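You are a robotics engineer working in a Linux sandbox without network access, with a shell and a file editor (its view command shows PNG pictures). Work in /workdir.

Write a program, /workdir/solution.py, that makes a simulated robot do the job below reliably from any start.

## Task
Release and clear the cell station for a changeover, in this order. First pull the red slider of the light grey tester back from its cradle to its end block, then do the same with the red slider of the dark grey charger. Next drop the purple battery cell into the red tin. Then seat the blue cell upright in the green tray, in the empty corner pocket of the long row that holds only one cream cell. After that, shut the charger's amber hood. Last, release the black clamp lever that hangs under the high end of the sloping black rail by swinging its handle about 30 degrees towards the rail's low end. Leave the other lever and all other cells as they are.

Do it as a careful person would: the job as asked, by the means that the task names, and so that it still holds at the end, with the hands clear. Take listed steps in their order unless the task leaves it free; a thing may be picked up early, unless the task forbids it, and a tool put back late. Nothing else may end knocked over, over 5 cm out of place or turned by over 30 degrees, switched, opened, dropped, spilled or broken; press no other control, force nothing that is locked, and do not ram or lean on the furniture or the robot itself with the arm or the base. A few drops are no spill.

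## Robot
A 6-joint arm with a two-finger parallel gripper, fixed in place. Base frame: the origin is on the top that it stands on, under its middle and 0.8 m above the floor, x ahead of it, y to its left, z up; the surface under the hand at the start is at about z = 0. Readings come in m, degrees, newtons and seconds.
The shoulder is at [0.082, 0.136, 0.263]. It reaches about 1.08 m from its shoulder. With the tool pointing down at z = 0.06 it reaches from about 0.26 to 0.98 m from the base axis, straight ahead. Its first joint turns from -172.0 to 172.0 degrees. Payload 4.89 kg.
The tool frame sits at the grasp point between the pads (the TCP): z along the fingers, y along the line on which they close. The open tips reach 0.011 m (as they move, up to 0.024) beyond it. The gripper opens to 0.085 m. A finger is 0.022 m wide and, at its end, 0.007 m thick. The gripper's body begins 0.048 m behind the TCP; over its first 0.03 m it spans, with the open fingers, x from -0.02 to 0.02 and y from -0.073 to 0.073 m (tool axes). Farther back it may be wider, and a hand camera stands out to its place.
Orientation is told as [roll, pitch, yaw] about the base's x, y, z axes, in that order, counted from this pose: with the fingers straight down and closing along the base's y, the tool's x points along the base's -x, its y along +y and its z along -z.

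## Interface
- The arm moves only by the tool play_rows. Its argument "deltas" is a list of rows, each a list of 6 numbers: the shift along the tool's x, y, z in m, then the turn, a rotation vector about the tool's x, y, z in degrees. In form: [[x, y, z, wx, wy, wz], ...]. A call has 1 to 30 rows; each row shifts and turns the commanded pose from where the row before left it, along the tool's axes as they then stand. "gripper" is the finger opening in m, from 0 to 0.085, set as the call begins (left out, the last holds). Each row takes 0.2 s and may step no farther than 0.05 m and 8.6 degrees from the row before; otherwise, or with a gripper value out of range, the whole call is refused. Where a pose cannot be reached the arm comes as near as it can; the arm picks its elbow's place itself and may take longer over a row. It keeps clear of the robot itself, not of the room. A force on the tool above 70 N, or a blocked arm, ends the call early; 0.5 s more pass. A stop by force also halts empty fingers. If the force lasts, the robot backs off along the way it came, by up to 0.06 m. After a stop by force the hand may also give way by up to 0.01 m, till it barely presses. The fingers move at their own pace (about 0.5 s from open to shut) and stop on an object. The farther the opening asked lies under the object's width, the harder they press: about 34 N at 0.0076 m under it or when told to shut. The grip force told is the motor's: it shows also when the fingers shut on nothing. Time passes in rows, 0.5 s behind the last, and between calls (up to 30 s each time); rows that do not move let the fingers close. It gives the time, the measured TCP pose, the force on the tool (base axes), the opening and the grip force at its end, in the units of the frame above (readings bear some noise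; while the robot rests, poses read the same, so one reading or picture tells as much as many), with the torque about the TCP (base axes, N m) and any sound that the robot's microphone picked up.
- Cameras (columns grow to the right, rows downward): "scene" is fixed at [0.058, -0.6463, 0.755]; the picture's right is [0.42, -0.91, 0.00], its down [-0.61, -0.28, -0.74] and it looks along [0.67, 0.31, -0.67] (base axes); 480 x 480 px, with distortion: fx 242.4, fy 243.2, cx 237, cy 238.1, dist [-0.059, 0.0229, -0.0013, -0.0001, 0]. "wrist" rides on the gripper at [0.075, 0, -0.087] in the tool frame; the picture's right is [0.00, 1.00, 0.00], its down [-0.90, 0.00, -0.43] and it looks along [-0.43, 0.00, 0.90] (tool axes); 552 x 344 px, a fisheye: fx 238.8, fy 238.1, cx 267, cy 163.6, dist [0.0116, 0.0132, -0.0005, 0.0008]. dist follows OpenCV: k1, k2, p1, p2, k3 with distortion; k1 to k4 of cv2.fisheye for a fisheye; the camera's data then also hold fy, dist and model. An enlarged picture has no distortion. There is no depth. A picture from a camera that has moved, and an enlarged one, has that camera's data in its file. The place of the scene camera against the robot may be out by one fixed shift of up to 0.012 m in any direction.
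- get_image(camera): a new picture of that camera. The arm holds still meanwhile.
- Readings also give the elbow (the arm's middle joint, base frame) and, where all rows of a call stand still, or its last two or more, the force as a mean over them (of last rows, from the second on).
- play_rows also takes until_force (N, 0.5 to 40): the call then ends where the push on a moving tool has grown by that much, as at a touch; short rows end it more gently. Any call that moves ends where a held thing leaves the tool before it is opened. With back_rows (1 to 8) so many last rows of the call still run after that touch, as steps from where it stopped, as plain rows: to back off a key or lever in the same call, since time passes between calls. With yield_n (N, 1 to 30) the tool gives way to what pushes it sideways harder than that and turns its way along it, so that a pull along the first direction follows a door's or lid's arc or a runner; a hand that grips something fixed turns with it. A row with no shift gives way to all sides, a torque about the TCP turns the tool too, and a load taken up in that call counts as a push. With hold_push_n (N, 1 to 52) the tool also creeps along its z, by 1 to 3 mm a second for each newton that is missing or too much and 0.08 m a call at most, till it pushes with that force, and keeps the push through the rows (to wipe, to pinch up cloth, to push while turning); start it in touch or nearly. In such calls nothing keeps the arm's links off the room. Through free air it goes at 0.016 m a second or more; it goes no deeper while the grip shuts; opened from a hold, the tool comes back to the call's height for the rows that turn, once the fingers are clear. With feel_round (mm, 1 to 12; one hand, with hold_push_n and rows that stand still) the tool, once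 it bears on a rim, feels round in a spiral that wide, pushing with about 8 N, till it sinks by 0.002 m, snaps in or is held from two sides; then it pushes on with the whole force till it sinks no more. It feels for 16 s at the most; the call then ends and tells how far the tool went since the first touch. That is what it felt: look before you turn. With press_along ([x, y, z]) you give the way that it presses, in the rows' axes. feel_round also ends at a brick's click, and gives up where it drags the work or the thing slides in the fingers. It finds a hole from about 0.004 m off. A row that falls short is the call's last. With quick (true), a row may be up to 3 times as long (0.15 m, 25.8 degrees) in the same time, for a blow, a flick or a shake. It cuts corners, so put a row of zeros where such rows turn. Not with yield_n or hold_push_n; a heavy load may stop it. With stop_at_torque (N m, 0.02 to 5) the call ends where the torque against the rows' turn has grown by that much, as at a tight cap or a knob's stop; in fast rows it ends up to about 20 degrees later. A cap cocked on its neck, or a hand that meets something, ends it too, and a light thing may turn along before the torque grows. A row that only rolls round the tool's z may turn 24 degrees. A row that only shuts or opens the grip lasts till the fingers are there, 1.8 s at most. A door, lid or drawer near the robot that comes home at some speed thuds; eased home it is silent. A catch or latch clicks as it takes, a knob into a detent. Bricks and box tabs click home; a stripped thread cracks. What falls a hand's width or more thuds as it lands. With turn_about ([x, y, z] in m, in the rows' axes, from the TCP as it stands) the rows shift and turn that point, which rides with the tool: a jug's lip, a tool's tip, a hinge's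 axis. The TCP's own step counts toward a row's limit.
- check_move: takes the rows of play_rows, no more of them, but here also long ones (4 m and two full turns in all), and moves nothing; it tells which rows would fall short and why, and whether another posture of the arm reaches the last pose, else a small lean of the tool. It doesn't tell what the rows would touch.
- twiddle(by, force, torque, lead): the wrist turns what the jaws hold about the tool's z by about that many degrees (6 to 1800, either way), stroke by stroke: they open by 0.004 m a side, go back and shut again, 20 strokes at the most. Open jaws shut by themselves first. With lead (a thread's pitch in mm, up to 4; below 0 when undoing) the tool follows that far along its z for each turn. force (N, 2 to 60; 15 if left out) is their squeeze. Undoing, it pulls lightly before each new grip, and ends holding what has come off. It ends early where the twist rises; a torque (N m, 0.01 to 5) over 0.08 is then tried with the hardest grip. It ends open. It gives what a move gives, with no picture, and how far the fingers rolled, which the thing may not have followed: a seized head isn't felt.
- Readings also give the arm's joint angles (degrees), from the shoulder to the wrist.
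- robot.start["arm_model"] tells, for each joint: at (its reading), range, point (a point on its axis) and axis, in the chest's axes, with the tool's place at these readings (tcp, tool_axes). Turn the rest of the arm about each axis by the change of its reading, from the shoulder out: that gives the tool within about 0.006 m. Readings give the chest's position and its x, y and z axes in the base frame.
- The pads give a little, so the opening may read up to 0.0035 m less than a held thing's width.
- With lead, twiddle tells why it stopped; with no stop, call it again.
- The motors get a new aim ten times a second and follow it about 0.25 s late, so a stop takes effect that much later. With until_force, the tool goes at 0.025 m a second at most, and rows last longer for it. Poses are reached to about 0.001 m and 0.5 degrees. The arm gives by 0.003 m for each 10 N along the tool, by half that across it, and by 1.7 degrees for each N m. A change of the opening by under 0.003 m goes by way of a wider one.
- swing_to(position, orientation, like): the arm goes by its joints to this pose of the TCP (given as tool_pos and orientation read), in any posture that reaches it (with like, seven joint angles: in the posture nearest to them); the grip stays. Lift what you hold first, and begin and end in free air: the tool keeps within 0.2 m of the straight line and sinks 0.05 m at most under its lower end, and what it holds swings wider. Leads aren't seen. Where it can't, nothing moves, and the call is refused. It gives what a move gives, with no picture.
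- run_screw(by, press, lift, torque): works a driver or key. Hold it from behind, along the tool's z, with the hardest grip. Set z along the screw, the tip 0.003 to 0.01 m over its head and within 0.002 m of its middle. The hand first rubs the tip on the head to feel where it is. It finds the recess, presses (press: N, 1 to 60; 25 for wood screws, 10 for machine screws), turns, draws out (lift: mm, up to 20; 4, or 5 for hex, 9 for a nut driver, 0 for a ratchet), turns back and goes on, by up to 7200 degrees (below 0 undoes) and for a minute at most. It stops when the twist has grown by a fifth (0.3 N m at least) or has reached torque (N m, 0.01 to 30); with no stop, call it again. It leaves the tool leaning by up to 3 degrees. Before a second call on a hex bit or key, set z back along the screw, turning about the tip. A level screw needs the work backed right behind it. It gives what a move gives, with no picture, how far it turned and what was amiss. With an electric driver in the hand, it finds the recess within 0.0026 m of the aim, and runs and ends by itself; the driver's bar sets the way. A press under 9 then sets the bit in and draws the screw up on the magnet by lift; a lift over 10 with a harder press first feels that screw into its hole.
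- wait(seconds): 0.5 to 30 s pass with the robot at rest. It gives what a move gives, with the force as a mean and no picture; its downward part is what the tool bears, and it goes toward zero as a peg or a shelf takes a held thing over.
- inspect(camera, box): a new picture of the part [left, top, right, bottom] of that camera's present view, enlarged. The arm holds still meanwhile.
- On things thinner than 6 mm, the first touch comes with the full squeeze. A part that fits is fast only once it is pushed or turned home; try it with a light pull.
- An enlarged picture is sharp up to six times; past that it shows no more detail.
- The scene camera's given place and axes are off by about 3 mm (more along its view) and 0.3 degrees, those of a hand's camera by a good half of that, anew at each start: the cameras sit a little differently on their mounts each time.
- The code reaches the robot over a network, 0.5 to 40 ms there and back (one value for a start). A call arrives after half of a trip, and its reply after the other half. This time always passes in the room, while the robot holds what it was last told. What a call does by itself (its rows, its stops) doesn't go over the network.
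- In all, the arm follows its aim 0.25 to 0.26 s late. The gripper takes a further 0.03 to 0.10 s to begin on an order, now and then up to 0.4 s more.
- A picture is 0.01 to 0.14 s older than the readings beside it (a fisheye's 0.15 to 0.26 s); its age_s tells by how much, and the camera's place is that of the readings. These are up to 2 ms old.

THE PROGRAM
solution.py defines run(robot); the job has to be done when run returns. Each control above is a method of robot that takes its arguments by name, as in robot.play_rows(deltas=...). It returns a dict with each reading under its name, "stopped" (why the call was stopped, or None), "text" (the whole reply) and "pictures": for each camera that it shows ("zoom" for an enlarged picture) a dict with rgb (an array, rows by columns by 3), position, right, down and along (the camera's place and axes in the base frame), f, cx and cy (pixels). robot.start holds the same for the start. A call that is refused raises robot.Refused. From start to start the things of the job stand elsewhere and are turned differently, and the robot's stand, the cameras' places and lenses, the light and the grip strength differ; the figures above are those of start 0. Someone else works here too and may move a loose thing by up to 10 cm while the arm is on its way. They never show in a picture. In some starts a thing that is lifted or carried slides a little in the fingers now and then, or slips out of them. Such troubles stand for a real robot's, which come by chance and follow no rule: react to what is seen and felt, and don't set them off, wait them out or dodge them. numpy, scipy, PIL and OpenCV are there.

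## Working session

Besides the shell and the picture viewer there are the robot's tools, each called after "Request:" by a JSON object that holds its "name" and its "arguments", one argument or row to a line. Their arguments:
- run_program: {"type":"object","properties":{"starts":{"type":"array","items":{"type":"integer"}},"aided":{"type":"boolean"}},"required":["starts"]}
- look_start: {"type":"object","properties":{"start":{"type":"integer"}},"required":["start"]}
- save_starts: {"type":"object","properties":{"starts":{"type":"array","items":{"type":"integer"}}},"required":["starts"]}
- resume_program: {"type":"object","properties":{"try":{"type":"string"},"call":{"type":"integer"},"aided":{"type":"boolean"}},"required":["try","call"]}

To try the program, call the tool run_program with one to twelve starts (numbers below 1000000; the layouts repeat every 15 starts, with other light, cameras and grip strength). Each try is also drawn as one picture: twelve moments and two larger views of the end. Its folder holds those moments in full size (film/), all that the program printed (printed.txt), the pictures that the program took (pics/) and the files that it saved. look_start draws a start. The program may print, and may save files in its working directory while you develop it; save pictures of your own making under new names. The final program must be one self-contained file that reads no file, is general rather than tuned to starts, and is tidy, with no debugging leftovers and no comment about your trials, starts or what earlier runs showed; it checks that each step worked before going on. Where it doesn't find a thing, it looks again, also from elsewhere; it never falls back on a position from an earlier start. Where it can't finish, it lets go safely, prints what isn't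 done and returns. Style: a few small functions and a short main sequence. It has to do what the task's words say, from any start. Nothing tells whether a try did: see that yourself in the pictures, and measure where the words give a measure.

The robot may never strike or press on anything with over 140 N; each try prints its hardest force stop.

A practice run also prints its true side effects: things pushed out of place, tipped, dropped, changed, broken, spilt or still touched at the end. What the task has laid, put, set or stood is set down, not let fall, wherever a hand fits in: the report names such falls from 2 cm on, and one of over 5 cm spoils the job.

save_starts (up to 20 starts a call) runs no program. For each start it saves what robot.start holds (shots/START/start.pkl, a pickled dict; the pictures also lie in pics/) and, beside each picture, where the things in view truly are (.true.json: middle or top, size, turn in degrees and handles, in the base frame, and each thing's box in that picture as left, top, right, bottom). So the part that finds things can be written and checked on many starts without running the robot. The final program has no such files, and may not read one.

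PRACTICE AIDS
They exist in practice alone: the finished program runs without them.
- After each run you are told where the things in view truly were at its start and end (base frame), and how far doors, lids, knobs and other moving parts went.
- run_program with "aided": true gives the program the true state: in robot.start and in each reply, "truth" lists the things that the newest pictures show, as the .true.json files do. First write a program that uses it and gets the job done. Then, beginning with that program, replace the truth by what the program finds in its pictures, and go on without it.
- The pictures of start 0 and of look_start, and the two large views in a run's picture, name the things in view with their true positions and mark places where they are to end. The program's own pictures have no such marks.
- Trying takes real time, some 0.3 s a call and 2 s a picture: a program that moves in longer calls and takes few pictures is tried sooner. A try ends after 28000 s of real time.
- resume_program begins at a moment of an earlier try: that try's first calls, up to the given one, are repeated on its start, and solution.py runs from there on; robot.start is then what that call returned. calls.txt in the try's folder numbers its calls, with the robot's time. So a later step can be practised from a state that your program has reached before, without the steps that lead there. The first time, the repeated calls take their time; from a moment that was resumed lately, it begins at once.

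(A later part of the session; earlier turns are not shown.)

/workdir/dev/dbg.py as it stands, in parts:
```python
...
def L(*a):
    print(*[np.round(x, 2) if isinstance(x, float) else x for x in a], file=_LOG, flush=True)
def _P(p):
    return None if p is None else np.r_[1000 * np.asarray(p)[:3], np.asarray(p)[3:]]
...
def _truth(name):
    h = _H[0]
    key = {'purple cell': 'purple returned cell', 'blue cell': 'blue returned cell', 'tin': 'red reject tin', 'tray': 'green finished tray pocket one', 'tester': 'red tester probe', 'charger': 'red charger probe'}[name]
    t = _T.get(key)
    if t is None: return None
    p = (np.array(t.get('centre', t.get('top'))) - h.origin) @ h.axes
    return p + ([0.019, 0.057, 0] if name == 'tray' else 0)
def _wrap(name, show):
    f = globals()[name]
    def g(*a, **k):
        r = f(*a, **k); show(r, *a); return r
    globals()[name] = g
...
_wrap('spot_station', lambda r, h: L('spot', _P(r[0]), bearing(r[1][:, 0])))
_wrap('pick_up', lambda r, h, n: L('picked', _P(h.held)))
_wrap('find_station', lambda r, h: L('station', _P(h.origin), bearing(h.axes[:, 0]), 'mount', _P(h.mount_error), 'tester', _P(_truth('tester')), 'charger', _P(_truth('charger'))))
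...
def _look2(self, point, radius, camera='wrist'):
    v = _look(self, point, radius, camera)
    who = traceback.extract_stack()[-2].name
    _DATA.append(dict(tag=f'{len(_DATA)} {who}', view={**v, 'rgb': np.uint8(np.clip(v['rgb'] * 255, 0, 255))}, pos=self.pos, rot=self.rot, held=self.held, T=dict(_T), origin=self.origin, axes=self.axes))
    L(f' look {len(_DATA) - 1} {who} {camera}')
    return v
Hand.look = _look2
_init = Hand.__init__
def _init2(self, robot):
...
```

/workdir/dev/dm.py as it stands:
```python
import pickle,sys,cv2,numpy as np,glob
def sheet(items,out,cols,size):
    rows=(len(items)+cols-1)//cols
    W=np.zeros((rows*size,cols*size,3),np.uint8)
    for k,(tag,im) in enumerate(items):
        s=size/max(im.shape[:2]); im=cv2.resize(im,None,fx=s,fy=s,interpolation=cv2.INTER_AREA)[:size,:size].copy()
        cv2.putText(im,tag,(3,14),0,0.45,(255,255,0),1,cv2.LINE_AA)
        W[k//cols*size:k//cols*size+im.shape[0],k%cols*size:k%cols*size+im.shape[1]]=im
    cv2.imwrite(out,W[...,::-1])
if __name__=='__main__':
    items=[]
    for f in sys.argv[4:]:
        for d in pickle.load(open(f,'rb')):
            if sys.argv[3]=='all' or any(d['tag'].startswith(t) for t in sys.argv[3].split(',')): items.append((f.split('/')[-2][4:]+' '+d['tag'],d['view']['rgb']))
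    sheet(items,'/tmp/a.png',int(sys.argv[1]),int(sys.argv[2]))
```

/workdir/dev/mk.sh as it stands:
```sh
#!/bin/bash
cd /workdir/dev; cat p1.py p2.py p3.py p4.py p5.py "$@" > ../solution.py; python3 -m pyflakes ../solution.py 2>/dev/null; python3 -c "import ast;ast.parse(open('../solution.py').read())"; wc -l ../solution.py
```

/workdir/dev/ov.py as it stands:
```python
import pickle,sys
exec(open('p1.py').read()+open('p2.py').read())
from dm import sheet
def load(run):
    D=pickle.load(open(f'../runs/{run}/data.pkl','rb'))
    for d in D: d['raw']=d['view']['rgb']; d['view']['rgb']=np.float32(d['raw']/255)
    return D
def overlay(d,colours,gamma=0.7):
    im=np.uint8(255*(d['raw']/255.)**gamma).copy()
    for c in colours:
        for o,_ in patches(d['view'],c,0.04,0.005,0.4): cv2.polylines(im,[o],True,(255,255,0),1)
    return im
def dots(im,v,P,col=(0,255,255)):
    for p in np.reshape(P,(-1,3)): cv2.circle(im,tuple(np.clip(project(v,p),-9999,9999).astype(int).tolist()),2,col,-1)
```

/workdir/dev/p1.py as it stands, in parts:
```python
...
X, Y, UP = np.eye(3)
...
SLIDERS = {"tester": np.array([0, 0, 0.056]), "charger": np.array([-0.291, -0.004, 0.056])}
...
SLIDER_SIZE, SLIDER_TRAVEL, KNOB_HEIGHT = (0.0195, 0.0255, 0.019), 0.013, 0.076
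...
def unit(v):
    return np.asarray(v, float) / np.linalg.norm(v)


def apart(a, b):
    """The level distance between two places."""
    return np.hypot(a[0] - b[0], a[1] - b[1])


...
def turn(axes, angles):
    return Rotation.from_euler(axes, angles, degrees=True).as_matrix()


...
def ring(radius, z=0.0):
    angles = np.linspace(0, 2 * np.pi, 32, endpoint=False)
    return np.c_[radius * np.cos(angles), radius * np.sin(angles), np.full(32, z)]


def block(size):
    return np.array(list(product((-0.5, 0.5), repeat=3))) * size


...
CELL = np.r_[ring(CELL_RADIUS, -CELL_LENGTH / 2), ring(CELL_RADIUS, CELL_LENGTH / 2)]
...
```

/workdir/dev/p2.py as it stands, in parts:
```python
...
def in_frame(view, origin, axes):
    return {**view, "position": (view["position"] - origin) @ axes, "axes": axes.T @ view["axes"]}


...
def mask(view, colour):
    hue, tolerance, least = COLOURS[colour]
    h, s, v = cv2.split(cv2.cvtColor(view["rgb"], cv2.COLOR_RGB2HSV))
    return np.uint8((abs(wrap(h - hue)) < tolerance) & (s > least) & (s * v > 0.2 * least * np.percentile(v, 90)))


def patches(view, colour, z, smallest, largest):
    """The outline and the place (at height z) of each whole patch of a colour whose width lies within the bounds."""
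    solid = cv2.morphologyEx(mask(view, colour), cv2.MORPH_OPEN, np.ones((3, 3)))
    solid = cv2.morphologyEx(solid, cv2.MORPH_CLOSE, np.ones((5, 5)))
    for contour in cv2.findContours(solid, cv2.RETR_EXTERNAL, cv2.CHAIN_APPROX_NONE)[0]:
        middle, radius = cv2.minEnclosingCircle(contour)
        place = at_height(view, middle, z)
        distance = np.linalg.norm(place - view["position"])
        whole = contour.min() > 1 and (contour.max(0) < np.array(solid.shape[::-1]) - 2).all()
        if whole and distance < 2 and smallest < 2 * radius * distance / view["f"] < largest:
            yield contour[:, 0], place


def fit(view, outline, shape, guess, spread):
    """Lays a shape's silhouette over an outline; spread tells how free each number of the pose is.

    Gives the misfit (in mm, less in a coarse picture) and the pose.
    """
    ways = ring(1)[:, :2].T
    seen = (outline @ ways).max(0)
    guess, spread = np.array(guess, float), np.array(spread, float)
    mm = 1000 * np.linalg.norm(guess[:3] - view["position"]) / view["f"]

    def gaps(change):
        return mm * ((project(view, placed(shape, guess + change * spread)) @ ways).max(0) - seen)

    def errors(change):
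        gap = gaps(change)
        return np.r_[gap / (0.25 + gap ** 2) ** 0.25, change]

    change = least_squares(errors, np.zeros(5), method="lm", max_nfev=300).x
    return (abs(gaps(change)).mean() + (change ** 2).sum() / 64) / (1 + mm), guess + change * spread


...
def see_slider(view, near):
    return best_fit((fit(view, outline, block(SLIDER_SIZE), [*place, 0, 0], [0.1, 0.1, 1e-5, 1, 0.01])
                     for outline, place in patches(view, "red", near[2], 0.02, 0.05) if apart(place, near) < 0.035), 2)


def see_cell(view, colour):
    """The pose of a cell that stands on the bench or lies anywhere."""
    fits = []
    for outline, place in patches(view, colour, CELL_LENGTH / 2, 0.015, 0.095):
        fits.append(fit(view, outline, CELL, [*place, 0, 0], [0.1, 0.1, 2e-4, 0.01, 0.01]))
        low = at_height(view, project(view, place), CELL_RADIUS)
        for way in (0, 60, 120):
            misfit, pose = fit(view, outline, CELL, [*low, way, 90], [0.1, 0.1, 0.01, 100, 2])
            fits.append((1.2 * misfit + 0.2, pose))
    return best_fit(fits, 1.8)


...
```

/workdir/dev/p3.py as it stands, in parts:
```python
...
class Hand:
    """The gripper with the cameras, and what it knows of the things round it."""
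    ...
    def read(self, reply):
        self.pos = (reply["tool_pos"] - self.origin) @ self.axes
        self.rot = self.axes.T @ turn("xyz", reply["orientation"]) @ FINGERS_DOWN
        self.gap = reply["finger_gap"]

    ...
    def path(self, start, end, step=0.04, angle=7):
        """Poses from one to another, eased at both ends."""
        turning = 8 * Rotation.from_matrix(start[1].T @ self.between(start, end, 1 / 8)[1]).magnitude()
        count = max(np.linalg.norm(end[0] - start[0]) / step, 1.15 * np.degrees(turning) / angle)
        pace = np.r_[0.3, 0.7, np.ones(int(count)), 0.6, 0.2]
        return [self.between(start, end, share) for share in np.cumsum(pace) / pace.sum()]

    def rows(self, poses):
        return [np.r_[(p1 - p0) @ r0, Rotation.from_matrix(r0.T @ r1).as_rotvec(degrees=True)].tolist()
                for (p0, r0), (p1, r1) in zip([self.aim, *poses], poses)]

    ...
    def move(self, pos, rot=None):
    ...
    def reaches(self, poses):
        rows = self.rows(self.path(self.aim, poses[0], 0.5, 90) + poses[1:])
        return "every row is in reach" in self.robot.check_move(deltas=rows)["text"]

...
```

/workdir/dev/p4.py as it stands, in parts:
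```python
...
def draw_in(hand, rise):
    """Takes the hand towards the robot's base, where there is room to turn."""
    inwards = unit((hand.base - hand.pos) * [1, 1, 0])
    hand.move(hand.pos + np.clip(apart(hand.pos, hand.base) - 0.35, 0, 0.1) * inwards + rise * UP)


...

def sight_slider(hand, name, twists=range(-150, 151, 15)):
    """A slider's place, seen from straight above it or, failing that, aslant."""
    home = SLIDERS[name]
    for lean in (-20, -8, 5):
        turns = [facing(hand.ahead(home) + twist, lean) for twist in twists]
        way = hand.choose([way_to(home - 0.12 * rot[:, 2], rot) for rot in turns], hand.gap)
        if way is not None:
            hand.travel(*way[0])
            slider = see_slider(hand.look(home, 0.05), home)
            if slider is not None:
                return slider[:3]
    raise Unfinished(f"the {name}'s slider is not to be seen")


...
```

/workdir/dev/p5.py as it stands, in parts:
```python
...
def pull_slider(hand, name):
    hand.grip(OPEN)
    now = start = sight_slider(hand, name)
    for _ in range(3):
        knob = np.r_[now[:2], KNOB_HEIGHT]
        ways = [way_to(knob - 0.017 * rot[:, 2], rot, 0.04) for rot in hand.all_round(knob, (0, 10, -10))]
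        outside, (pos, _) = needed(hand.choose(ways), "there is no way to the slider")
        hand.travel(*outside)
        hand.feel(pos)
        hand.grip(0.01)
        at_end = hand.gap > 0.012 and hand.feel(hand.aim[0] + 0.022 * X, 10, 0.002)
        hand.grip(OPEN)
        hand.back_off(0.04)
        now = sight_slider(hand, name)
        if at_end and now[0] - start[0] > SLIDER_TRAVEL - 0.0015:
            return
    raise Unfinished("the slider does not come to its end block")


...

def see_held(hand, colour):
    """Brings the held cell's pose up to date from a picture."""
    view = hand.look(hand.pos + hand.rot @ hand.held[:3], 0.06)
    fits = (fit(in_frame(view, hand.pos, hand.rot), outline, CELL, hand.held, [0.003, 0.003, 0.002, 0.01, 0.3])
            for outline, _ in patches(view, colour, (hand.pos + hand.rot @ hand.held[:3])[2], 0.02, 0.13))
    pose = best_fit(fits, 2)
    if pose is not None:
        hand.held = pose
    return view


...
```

View /tmp/a.png

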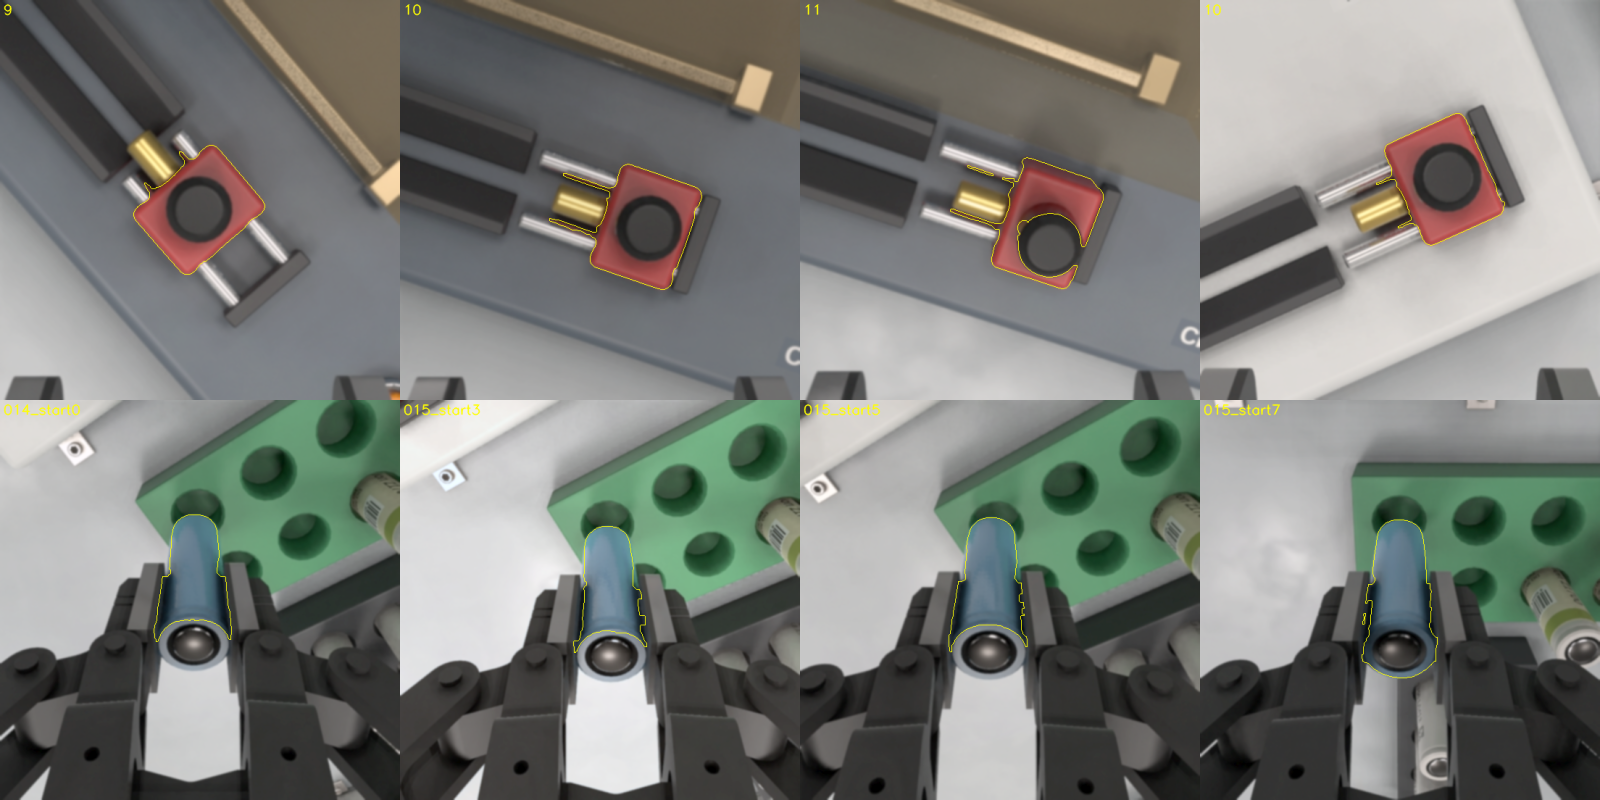

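```bash
cd /workdir/runs; grep -E '^slider|^obs|^picked|choose|touch|gripper' 015_start4/log.txt | sed -n '22,75p' | cut -c1-140; cat 015_start6/calls.txt | cut -c1-600 | sed -n 7,9p; python3 - <<'E'
import pickle,numpy as np
for n in range(55):
    s=pickle.load(open(f'/workdir/shots/{n}/start.pkl','rb'))
    print(n,np.round(s['tool_pos'],2),round(s['joint angles'][0]),end=' | ')
E
```

```text
slider [12.4 -0.  56.  -0.2  0. ] 0.69
  #38 t49 1 {'gripper': 0.042} [ 29.3 -28.2 170. ] e [-0.6 -0.2  0.9] F [ 0.9 -0.7  0. ] g 0.04 j -43 0 
 choose [-259.9  -30.8  168.8] head -41 lean -20 room 39
slider [-291.2   -4.1   56.    -0.1    0. ] 1.19
 choose [-291.    -7.    92.7] head -86 lean -10 room 7
  #47 t62 1 {'gripper': 0.01} [-290.4   -7.4   92.6] e [ 0.5 -0.3 -0.1] F [ 0.4 -0.9 -0.3] g 0.02 j -72 13 
  #48 t65 15 {'until_force': 10} [-278.4   -7.4   92.8] e [-9.6 -0.2  0.1] F [-0.9  0.6 -0.9] g 0.02 j -71 15 stopped in row 12: touch
  #49 t66 1 {'gripper': 0.042} [-277.7   -6.5   92.8] e [0.7 0.9 0. ] F [-0.1  0.1  0.3] g 0.04 j -71 15 
 choose [-277.5  -42.7  168.8] head -71 lean -20 room 59
slider None 2.72
 choose [-285.5  -19.8  174.8] head -71 lean -8 room 40
slider None 2.08
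 choose [-294.4    5.9  175.5] head -71 lean 5 room 20
slider [-280.5   -1.7   56.     0.1    0. ] 1.22
 choose [-280.2   -4.7   92.7] head -84 lean -10 room 7
  #63 t79 1 {'gripper': 0.01} [-278.7   -4.1   92.6] e [ 1.2  0.5 -0.1] F [-0.9  0.6  0.9] g 0.02 j -70 14 
  #64 t80 15 {'until_force': 10} [-278.6   -4.1   92.5] e [-21.    0.3  -0.2] F [-1.8  0.1  0.9] g 0.02 j -70 14 stopped in row 5: touch
  #65 t81 1 {'gripper': 0.042} [-278.7   -4.2   92.5] e [-0.1 -0.1  0. ] F [ 0.1 -0.7  0.7] g 0.04 j -71 14 
 choose [-277.5  -42.7  168.8] head -71 lean -20 room 59
slider None 2.73
 choose [-285.5  -19.8  174.8] head -71 lean -8 room 40
slider None 2.17
 choose [-294.4    5.9  175.5] head -71 lean 5 room 20
slider [-280.6   -2.1   56.     0.     0. ] 1.31
 choose [-280.4   -5.    92.7] head -84 lean -10 room 7
  #79 t94 1 {'gripper': 0.01} [-280.    -4.8   92.6] e [ 0.1  0.4 -0. ] F [-2.5  2.2  1.8] g 0.02 j -71 13 
  #80 t95 15 {'until_force': 10} [-278.4   -5.    92.7] e [-20.3   0.1   0.1] F [-0.8  0.2 -0.6] g 0.02 j -70 14 stopped in row 5: touch
  #81 t96 1 {'gripper': 0.042} [-278.5   -4.9   92.7] e [-0.1  0.1  0. ] F [0.3 0.6 0.1] g 0.04 j -70 14 
 choose [-277.5  -42.7  168.8] head -71 lean -20 room 59
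slider None 2.74
 choose [-285.5  -19.8  174.8] head -71 lean -8 room 40
slider None 2.12
 choose [-294.4    5.9  175.5] head -71 lean 5 room 20
slider [-279.6   -1.9   56.    -0.4   -0. ] 0.83
  #92 t104 1 {'gripper': 0.042} [-293.7    5.8  175.1] e [ 0.6 -0.  -0.3] F [-0.   0.9 -0.4] g 0.04 j -71 0 
 choose [-211.9 -143.4   64. ] head -53 lean 0 room 25
obs blue cell [-132.5 -190.8   -6.   136.4   89.4] misfit 0.8 err [ 25.9 -23.1 -41. ]
obs purple cell [-209.2 -142.1   35.    -0.    -0. ] misfit 0.24 err [ 0.2  0.6 -0. ]
 choose [-209.2 -142.1   64. ] head -53 lean 0 room 44
  #100 t115 1 {'gripper': 0} [-210.6 -142.5   65.1] e [-1.1 -0.3  0.9] F [-0.6  0.2 -0.4] g 0.02 j -68 -15 
picked [  -0.4    0.    30.1    0.  -179.8]
 choose [-247.3  224.4   85. ] head -44 lean 0 room 19
obs tin [-248.1  216.8    0.1   -0.    -0. ] misfit 1.33 err [ -0.6   0.6 -47.9]
 choose [-248.2  217.    85.1] head -45 lean 0 room 19
  #109 t131 29 {'until_force': 4} [-248.6  216.2   69.2] e [-0.4 -0.8  9.1] F [-0.1 -0.3 -1.1] g 0.02 j -45 0 stopped in row 28: touch
  #111 t133 1 {'gripper': 0.034} [-247.7  216.7   69.1] e [ 0.8  0.5 -0.1] F [ 0.1 -0.7  0. ] g 0.03 j -45 0 
 choose [-248.1  216.8   85.1] head -45 lean 0 room 62
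obs tin [-248.2  216.3    0.2   -0.    -0. ] misfit 0.75 err [ -0.7   0.1 -47.8]
 choose [-248.2  216.3   85.2] head -45 lean 0 room 62
  #117 t138 1 {'gripper': 0.042} [-249.   217.4  190.3] e [-0.7  0.4  0.4] F [-0.1 -0.  -0.2] g 0.04 j -45 0 
 choose None
obs blue cell [-151.9 -171.    35.     0.    -0. ] misfit 0.27 err [ 6.5 -3.3 -0. ]
 choose [-151.9 -171.    64. ] head -49 lean 0 room 44
obs purple cell None misfit -1.0 truth [-247.5  216.3   39. ]
7 1.9 s play_rows
8 2.6 s play_rows
9 3.3 s play_rows
0 [0.64 0.04 0.43] -9 | 1 [0.52 0.17 0.37] 4 | 2 [ 0.36 -0.29  0.42] -63 | 3 [0.38 0.41 0.4 ] 37 | 4 [ 0.51 -0.08  0.38] -27 | 5 [ 0.33 -0.45  0.35] -74 | 6 [-0.05 -0.56  0.42] -114 | 7 [ 0.64 -0.01  0.4 ] -14 | 8 [ 0.63 -0.03  0.33] -16 | 9 [ 0.57 -0.26  0.41] -40 | 10 [ 0.56 -0.25  0.33] -41 | 11 [0.42 0.12 0.41] -3 | 12 [ 0.63 -0.01  0.33] -15 | 13 [ 0.48 -0.24  0.35] -46 | 14 [ 0.58 -0.02  0.35] -17 | 15 [0.54 0.16 0.33] 4 | 16 [0.53 0.2  0.35] 8 | 17 [ 0.25 -0.5   0.38] -83 | 18 [0.4  0.3  0.32] 24 | 19 [ 0.32 -0.29  0.41] -68 | 20 [0.56 0.12 0.33] -2 | 21 [-0.24 -0.74  0.43] -122 | 22 [ 0.58 -0.    0.39] -16 | 23 [ 0.27 -0.56  0.42] -82 | 24 [0.54 0.06 0.32] -9 | 25 [ 0.36 -0.43  0.36] -70 | 26 [ 0.57 -0.19  0.39] -35 | 27 [0.57 0.1  0.41] -4 | 28 [0.44 0.09 0.33] -7 | 29 [ 0.37 -0.39  0.39] -67 | 30 [ 0.41 -0.18  0.37] -47 | 31 [ 0.51 -0.39  0.39] -54 | 32 [ 0.18 -0.4   0.41] -92 | 33 [-0.06  0.47  0.35] 89 | 34 [ 0.24 -0.38  0.37] -82 | 35 [ 0.51 -0.23  0.41] -42 | 36 [ 0.23 -0.42  0.39] -85 | 37 [ 0.47 -0.16  0.34] -39 | 38 [0.54 0.15 0.37] 2 | 39 [0.6  0.16 0.4 ] 2 | 40 [ 0.53 -0.02  0.41] -18 | 41 [0.52 0.05 0.32] -10 | 42 [ 0.54 -0.21  0.36] -39 | 43 [ 0.43 -0.22  0.37] -49 | 44 [ 0.43 -0.36  0.35] -59 | 45 [ 0.24 -0.5   0.38] -84 | 46 [ 0.57 -0.26  0.36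] -41 | 47 [ 0.47 -0.35  0.41] -55 | 48 [0.24 0.45 0.35] 52 | 49 [ 0.64 -0.05  0.35] -18 | 50 [ 0.31 -0.31  0.4 ] -71 | 51 [ 0.35 -0.41  0.36] -71 | 52 [ 0.52 -0.14  0.36] -33 | 53 [ 0.44 -0.15  0.34] -41 | 54 [0.42 0.43 0.36] 36 | 
```

```bash
cd /workdir/dev; cat > q2.py <<'E'


def run(robot):
    hand = Hand(robot)
    print(robot.start['joint angles'], robot.start['elbow'])
    def spun(a, rise=0, out=0):
        R = turn('z', a)
        p = hand.base + R @ (hand.pos - hand.base) + rise * UP
        return p + out * unit((p - hand.base) * [1, 1, 0]), R @ hand.rot
    for a, rise, out in [(0,0.05,0),(0,-0.05,0),(0,0,0.05),(0,0,-0.05),(3,0,0),(10,0,0),(25,0,0),(25,0,-0.1),(-5,0,0)]:
        print((a, rise, out), robot.check_move(deltas=hand.rows(hand.path(hand.aim, spun(a, rise, out))))['text'][:200])
    r = robot.play_rows(deltas=hand.rows(hand.path(hand.aim, spun(0,0,-0.05)))); print(r['text'][:500]); hand.read(r); hand.aim = hand.pos, hand.rot
    r = robot.play_rows(deltas=hand.rows(hand.path(hand.aim, spun(25)))); print(r['text'][:500])
E
./mk.sh q2.py
```

```text
797 ../solution.py
```

Request:
{"name": "run_program", "arguments": {
  "starts": [21],
  "aided": true
}}

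```text
start 21: the program ran to its end; ended at 2 s after 11 calls; force stops 0; side effects: none; picture: runs/016_start21/film.png
truly, at the start (base frame, m): red tester probe middle [0.268, -0.732, 0.056], slid to 0.013 (shut 0.0, open 0.013); red charger probe middle [0.06, -0.529, 0.056], slid to 0.013 (shut 0.0, open 0.013); purple returned cell middle [-0.026, -0.834, 0.035], turned -85.0 degrees; red reject tin middle [0.35, -0.405, 0.048], turned 125.0 degrees; blue returned cell middle [0.091, -0.687, 0.035], turned -45.0 degrees; green finished tray pocket one top [0.366, -0.795, 0.003], turned -45.0 degrees; amber charger hood middle [0.077, -0.456, 0.093], turned to 80.0 degrees (shut 0.0, open 80.0); left black clamp lever middle [0.682, -0.752, 0.209], turned to -0.0 degrees (shut 0.0, open 32.0)
truly, at the end (base frame, m): red tester probe middle [0.268, -0.732, 0.056], slid to 0.013 (shut 0.0, open 0.013); red charger probe middle [0.06, -0.529, 0.056], slid to 0.013 (shut 0.0, open 0.013); purple returned cell middle [-0.026, -0.834, 0.035], turned -85.0 degrees; red reject tin middle [0.35, -0.405, 0.048], turned 125.0 degrees; blue returned cell middle [0.091, -0.687, 0.035], turned -45.0 degrees; green finished tray pocket one top [0.366, -0.795, 0.003], turned -45.0 degrees; amber charger hood middle [0.077, -0.456, 0.093], turned to 80.0 degrees (shut 0.0, open 80.0); left black clamp lever middle [0.682, -0.752, 0.209], turned to -0.0 degrees (shut 0.0, open 32.0)
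truly, parts that move: red tester probe slides from 0 (shut) to 13 (open) mm: 13 at the start, 13 to 13 on the way, 13 at the end; red charger probe slides from 0 (shut) to 13 (open) mm: 13 at the start, 13 to 13 on the way, 13 at the end; amber charger hood turns from 0 (shut) to 80 (open) degrees: 80 at the start, 80 to 80 on the way, 80 at the end; left black clamp lever turns from 0 (shut) to 32 (open) degrees: -0 at the start, -0 to -0 on the way, -0 at the end
[-121.6, 47.1, 0.0, 25.3, 72.4, 90.0, -121.6] [-0.0938, -0.2685, 0.552]
(0, 0.05, 0) would fall short: row 4 (row 4: joint 3 at its end (1 is at the shoulder); short by 0.006 m and 0.0 degrees; no clear posture reaches the last pose from here; it does with the tool turned by [-15.0, 0
(0, -0.05, 0) would fall short: row 2, 3, 4, 5 (row 2: the arm would meet the robot's body; short by 0.007 m and 0.0 degrees; no clear posture reaches the last pose from here; it does with the tool turned by [0.0, 
(0, 0, 0.05) would fall short: row 3, 4 (row 3: joint 3 at its end (1 is at the shoulder); short by 0.011 m and 0.0 degrees; no clear posture reaches the last pose from here)
(0, 0, -0.05) would fall short: row 2, 3, 4, 5 (row 2: the arm would meet the robot's body; short by 0.012 m and 0.0 degrees; no clear posture reaches the last pose from here)
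(3, 0, 0) every row is in reach
(10, 0, 0) every row is in reach
(25, 0, 0) every row is in reach
(25, 0, -0.1) would fall short: row 2, 3, 4, 5, 6, 7, 8 (row 2: the arm would meet the robot's body; short by 0.024 m and 2.0 degrees; another posture of the arm reaches the last pose)
(-5, 0, 0) would fall short: row 2, 3, 4, 5 (row 2: the arm would meet the robot's body; short by 0.009 m and 1.0 degrees; no clear posture reaches the last pose from here)
clock: 1.4
tool_pos: [-0.2359, -0.7361, 0.4287]
orientation: [0.0, 0.0, 0.0]
wrist_force: [0.3, 0.1, -0.1]
torque: [-0.02, -0.04, -0.03]
finger_gap: 0.0852
finger_force: 0.1
joint angles: [-121.6, 46.2, 0.0, 26.9, 73.2, 90.0, -121.7]
elbow: [-0.0945, -0.2665, 0.5552]
out of reach, approached as far as the arm can: row 2 (row 2: the arm would meet the robot's body; short by 0.013 m and 0.0 degrees)
joints allow a turn about the tool's z of: [290.0, -50.0]
chest position: [0.0, -0.0, 0.263]
chest 
clock: 2.3
tool_pos: [-0.2265, -0.7375, 0.4283]
orientation: [0.0, 0.0, 0.5]
wrist_force: [0.1, 0.1, -0.5]
torque: [-0.02, 0.0, 0.04]
finger_gap: 0.0852
finger_force: 0.1
joint angles: [-121.0, 45.5, 0.0, 28.2, 73.8, 90.0, -121.5]
elbow: [-0.0905, -0.2654, 0.5621]
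out of reach, approached as far as the arm can: row 2 (row 2: the arm would meet the robot's body; short by 0.025 m and 2.0 degrees)
joints allow a turn about the tool's z of: [0.0, -50.0]
chest position: [0.0, -0.0, 0.263]
chest axes:
```

```bash
cd /workdir/dev; python3 - <<'E'
import pickle,numpy as np,cv2
from PIL import Image
for n in (2,6,17,21,32,36,47,51):
    s=pickle.load(open(f'/workdir/shots/{n}/start.pkl','rb'))
    p=s['pictures']['scene']
    print(n,np.round(s['tool_pos'],2),s['joint angles'],np.round(p['position'],3),np.round(p['along'],2), np.round(s['arm_model']['point'][0],3))
ims=[pickle.load(open(f'/workdir/shots/{n}/start.pkl','rb'))['pictures'] for n in (6,21)]
Image.fromarray(np.vstack([np.hstack([i['scene']['rgb'],cv2.resize(i['wrist']['rgb'],(770,480))]) for i in ims])).save('/tmp/a.png')
E
grep -h 'check no' ../runs/01[45]*/log.txt | cut -c1-130 | sort | uniq -c
```

```text
2 [ 0.36 -0.29  0.42] [-63.0, -12.7, 0.0, 104.7, 92.0, 90.0, -63.0] [ 0.055 -0.498  0.765] [ 0.39  0.13 -0.91] [0.06 0.   0.  ]
6 [-0.05 -0.56  0.42] [-114.3, 8.2, 0.0, 85.3, 93.5, 90.0, -114.4] [ 0.396 -0.503  0.605] [-0.35 -0.25 -0.9 ] [0.06 0.   0.  ]
17 [ 0.25 -0.5   0.38] [-83.1, 4.4, 0.0, 95.3, 99.6, 90.0, -83.1] [ 0.222 -0.649  0.764] [ 0.13  0.06 -0.99] [0.06 0.   0.  ]
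21 [-0.24 -0.74  0.43] [-121.6, 47.1, 0.0, 25.3, 72.4, 90.0, -121.6] [ 0.396 -0.504  0.766] [-0.33 -0.37 -0.87] [0.06 0.   0.  ]
32 [ 0.18 -0.4   0.41] [-92.0, -12.9, 0.0, 106.3, 93.4, 90.0, -92.0] [ 0.054 -0.647  0.765] [ 0.31  0.27 -0.91] [0.06 0.   0.  ]
36 [ 0.23 -0.42  0.39] [-84.8, -6.8, 0.0, 104.0, 97.1, 90.0, -84.8] [ 0.053 -0.648  0.765] [ 0.27  0.2  -0.94] [0.06 0.   0.  ]
47 [ 0.47 -0.35  0.41] [-54.9, 3.8, 0.0, 90.8, 94.7, 90.0, -54.9] [ 0.054 -0.648  0.765] [ 0.37  0.16 -0.91] [0.06 0.   0.  ]
51 [ 0.35 -0.41  0.36] [-70.6, -0.1, 0.0, 103.0, 102.9, 90.0, -70.6] [ 0.221 -0.648  0.764] [ 0.09  0.12 -0.99] [0.06 0.   0.  ]
      1   check no would fall short: row 3, 4, 5 (row 3: the arm would meet the robot's body; short by 0.03 m and 0.0 degrees; no
      1   check no would fall short: row 5, 6 (row 5: the arm would meet the robot's body; short by 0.064 m and 19.0 degrees; ano
```

View /tmp/a.png

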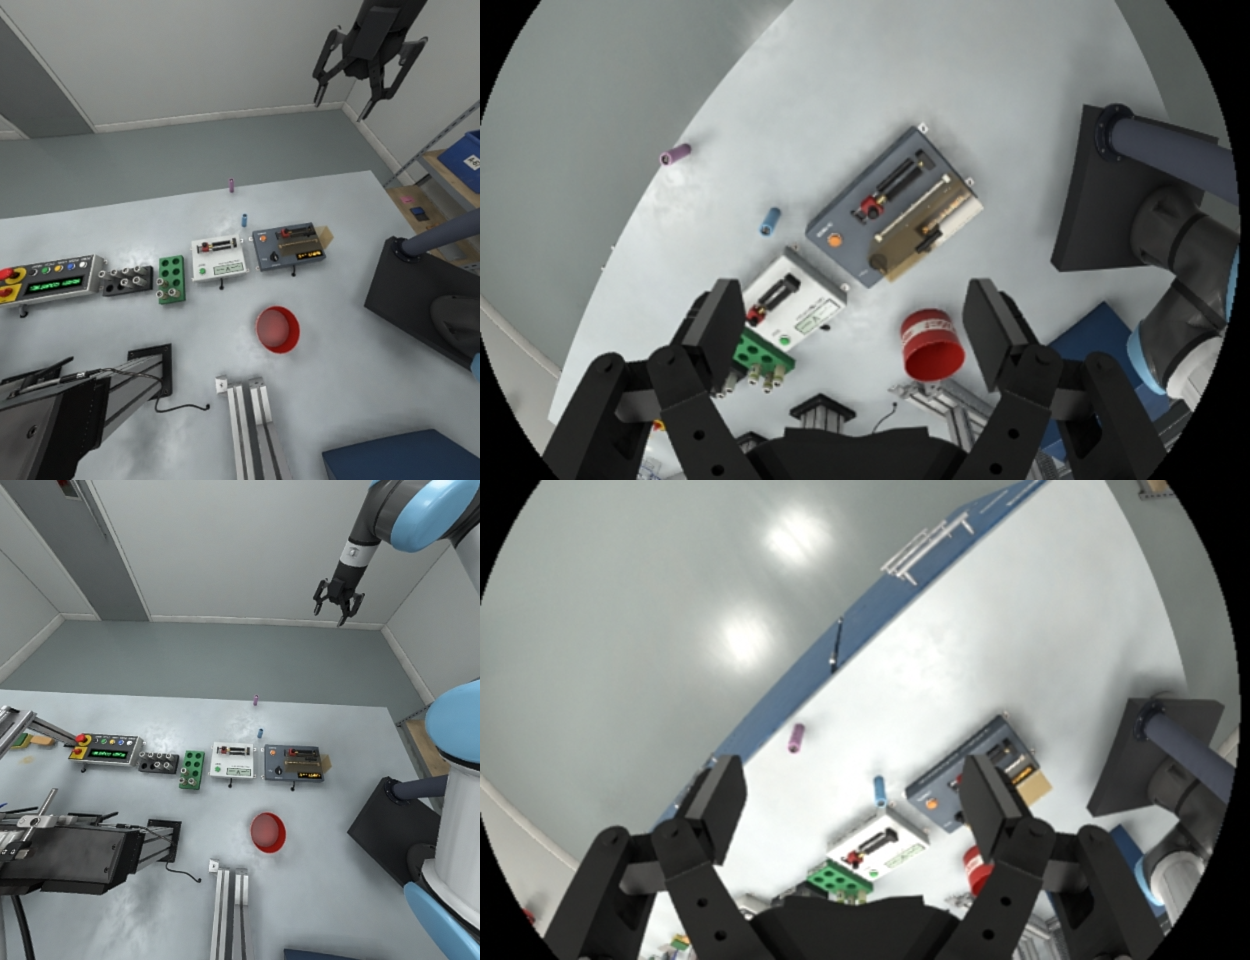

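```bash
cd /workdir/dev; python3 - <<'E'
import re
def sub(f,a,b):
    s=open(f).read(); assert s.count(a)==1,(f,a,s.count(a)); open(f,'w').write(s.replace(a,b))
sub('p2.py','''def patches(view, colour, z, smallest, largest):
    """The outline and the place (at height z) of each whole patch of a colour whose width lies within the bounds."""
    solid = cv2.morphologyEx(mask(view, colour), cv2.MORPH_OPEN, np.ones((3, 3)))
    solid = cv2.morphologyEx(solid, cv2.MORPH_CLOSE, np.ones((5, 5)))
    for contour in cv2.findContours(solid, cv2.RETR_EXTERNAL, cv2.CHAIN_APPROX_NONE)[0]:
''','''def patches(view, colour, z, smallest, largest, speck=3):
    """The outline and the place (at height z) of each whole patch of a colour whose width lies within the bounds."""
    solid = cv2.morphologyEx(mask(view, colour), cv2.MORPH_OPEN, cv2.getStructuringElement(cv2.MORPH_ELLIPSE, (speck, speck)))
    solid = cv2.morphologyEx(solid, cv2.MORPH_CLOSE, np.ones((speck + 2, speck + 2)))
    for contour in cv2.findContours(solid, cv2.RETR_EXTERNAL, cv2.CHAIN_APPROX_NONE)[0]:
''')
sub('p2.py','patches(view, "red", near[2], 0.02, 0.05)','patches(view, "red", near[2], 0.02, 0.05, 9)')
sub('p2.py','''def fit(view, outline, shape, guess, spread):
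    """Lays a shape's silhouette over an outline; spread tells how free each number of the pose is.
''','''def fit(view, outline, shape, guess, spread, sides=slice(None)):
    """Lays a shape's silhouette over an outline, or some sides of it; spread tells how free each number of the pose is.
''')
sub('p2.py','ways = ring(1)[:, :2].T','ways = ring(1)[sides, :2].T')
sub('p2.py','''            fits.append((1.2 * misfit + 0.2, pose))''','''            fits += [(1.2 * misfit + 0.2, pose)] * bool(pose[2] > 0.003)''')
sub('p4.py','''    """Takes the hand towards the robot's base, where there is room to turn."""
    inwards = unit((hand.base - hand.pos) * [1, 1, 0])
    hand.move(hand.pos + np.clip(apart(hand.pos, hand.base) - 0.35, 0, 0.1) * inwards + rise * UP)
''','''    """Takes the hand towards the base, where there is room to turn. An arm that is hemmed in first swings to the front."""
    for _ in range(5):
        inwards = np.clip(apart(hand.pos, hand.base) - 0.35, 0, 0.1) * unit((hand.base - hand.pos) * [1, 1, 0])
        if hand.reaches([(hand.pos + inwards + rise * UP, hand.rot)]):
            return hand.move(hand.pos + inwards + rise * UP)
        swing = turn("z", -8 * np.sign(hand.axes[1] @ (hand.pos - hand.base)))
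        hand.move(hand.base + swing @ (hand.pos - hand.base), swing @ hand.rot)
''')
sub('p5.py','[0.003, 0.003, 0.002, 0.01, 0.3])','[0.003, 0.003, 1e-4, 0.01, 0.01], slice(17, 32))')
sub('dbg.py','''    L(f' look {len(_DATA) - 1} {who} {camera}')''','''    L(f' look {len(_DATA) - 1} {who} {camera}')
    if self.held is not None:
        k = _C[0].split()[0] + ' returned cell'
        L('inhand', _P(self.held), 'truth', _P((_truth(_C[0]) - self.pos) @ self.rot) if k in _T else None, _T.get(k, {}).get('tilt'))''')
sub('dbg.py','''_wrap('pick_up', lambda r, h, n: L('picked', _P(h.held)))''','''_C = ['']
_wrap('pick_up', lambda r, h, n: (_C.__setitem__(0, n), L('picked', _P(h.held))))''')
E
cat > tv3.py <<'E'
exec(open('ov.py').read())
import glob
np.set_printoptions(suppress=True,precision=1,linewidth=200)
for f in sorted(glob.glob('../runs/01[45]*/data.pkl')):
    r=f.split('/')[-2]; D=load(r); out=[]
    for d in D:
        if 'sight_slider' in d['tag']:
            v=d['view']; near=min(SLIDERS.values(),key=lambda s:apart(s,d['pos']))
            fits=[fit(v, o, block(SLIDER_SIZE), [*p, 0, 0], [0.1, 0.1, 1e-5, 1, 0.01]) for o,p in patches(v,'red',0.056,0.02,0.05,9) if apart(p,near)<0.035]
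            out.append(' '.join(f'{1000*(p[0]-near[0]):.1f}/{m:.1f}' for m,p in fits) or '-')
        if 'see_held' in d['tag']:
            v=d['view']; h=d['held']; t=(np.array(d['T']['blue returned cell']['centre'])-d['origin'])@d['axes']; t=(t-d['pos'])@d['rot']
            for o,_ in patches(v,'blue',(d['pos']+d['rot']@h[:3])[2],0.02,0.13):
                m,p=fit(in_frame(v,d['pos'],d['rot']),o,CELL,h,[0.003,0.003,1e-4,0.01,0.01],slice(17,32))
                out.append(f'HELD {1000*h[:3]} -> {1000*p[:3]} {m:.1f} truth {1000*t}')
    print(r,*out,sep=' | ')
E
python3 tv3.py
```

```text
014_start0 | -2.6/0.4 | -3.4/0.3 | -2.0/0.4 | 0.3/0.4 | 12.8/0.4 | -0.0/0.4 | 12.8/0.5 | 12.5/0.4 | 12.0/0.9 | HELD [ 0.6 -0.  28.5] -> [ 0.7 -0.8 28.5] 0.1 truth [-0.6  0.3 29.5]
014_start2 | -0.7/0.7 | -2.7/0.7 | -1.4/0.8 | 0.1/0.7 | 12.5/0.8 | 0.3/0.8 | 12.8/0.8 | 13.2/0.7 | 12.3/0.9 | HELD [-0.9 -0.  30. ] -> [ 0.9 -0.4 30. ] 0.1 truth [ 0.4 -0.1 31. ]
015_start1 | -5.4/0.4 | -6.1/0.3 | -5.5/0.5 | -0.1/0.3 | 12.1/0.4 | -0.2/0.5 | 12.7/0.6 | HELD [-0.7 -0.  29.3] -> [-1.7  0.4 29.3] 0.1 truth [-1.7  0.2 30.7]
015_start13 | -2.1/0.4 | -2.0/0.4 | -2.0/0.6 | 0.1/0.4 | 12.4/0.5 | -0.2/0.6 | 12.9/0.6 | 12.4/0.4 | 11.6/0.9 | 12.7/0.6 | 12.3/0.4 | 11.6/0.9 | 12.8/0.6 | 12.6/0.5 | 11.4/0.8
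015_start3 | 1.8/0.4 | 2.8/0.3 | 2.3/0.4 | -0.1/0.3 | 12.4/0.3 | 0.1/0.3 | 12.5/0.4 | 12.6/0.3 | HELD [-0.2  0.  29.8] -> [-1.3 -0.3 29.8] 0.1 truth [-0.7 -0.1 29.8]
015_start4 | -7.8/0.5 | -8.1/0.5 | -8.1/0.6 | -0.1/0.5 | 12.3/0.5 | -0.5/0.6 | 11.2/0.7 | 11.5/0.5 | 11.2/0.9 | 12.1/1.0 | 12.3/0.5 | 11.4/0.9 | 13.0/0.7 | 12.4/0.5 | 11.4/0.9 | HELD [-0.3  0.  29.7] -> [-0.2 -0.  29.7] 0.1 truth [-0.5 -0.1 29.5]
015_start5 | 1.9/0.6 | -1.8/0.6 | 0.6/0.7 | 0.4/0.6 | 13.0/0.7 | 0.1/0.7 | 12.6/0.7 | HELD [-0.6  0.  29.9] -> [-0.  -1.3 29.9] 0.1 truth [ 1.2  0.1 29.8]
015_start6
015_start7 | 0.3/0.4 | -1.2/0.4 | -0.2/0.5 | -0.1/0.4 | 13.3/0.4 | -0.2/0.5 | 12.2/0.5 | 12.2/0.4 | 11.7/0.7 | HELD [-0.6  0.  30.5] -> [-0.8 -0.3 30.5] 0.1 truth [-0.2 -0.  30.8]
```

```bash
cd /workdir/dev; sed -i 's/SLIDER_TRAVEL - 0.0015/0.75 * SLIDER_TRAVEL/' p5.py; ./mk.sh dbg.py; cat > sm.sh <<'E'
#!/bin/bash
cd /workdir/runs; for d in $1_start*; do echo "== $d $(tail -1 $d/printed.txt | cut -c1-80)"; grep -E "${2:-^inhand|^held|^rim|feel_round|^lever|^hood}" $d/log.txt | sed 's/np.float64//; s/array//' | cut -c1-${3:-110}; done
E
chmod +x sm.sh
```

```text
876 ../solution.py
```

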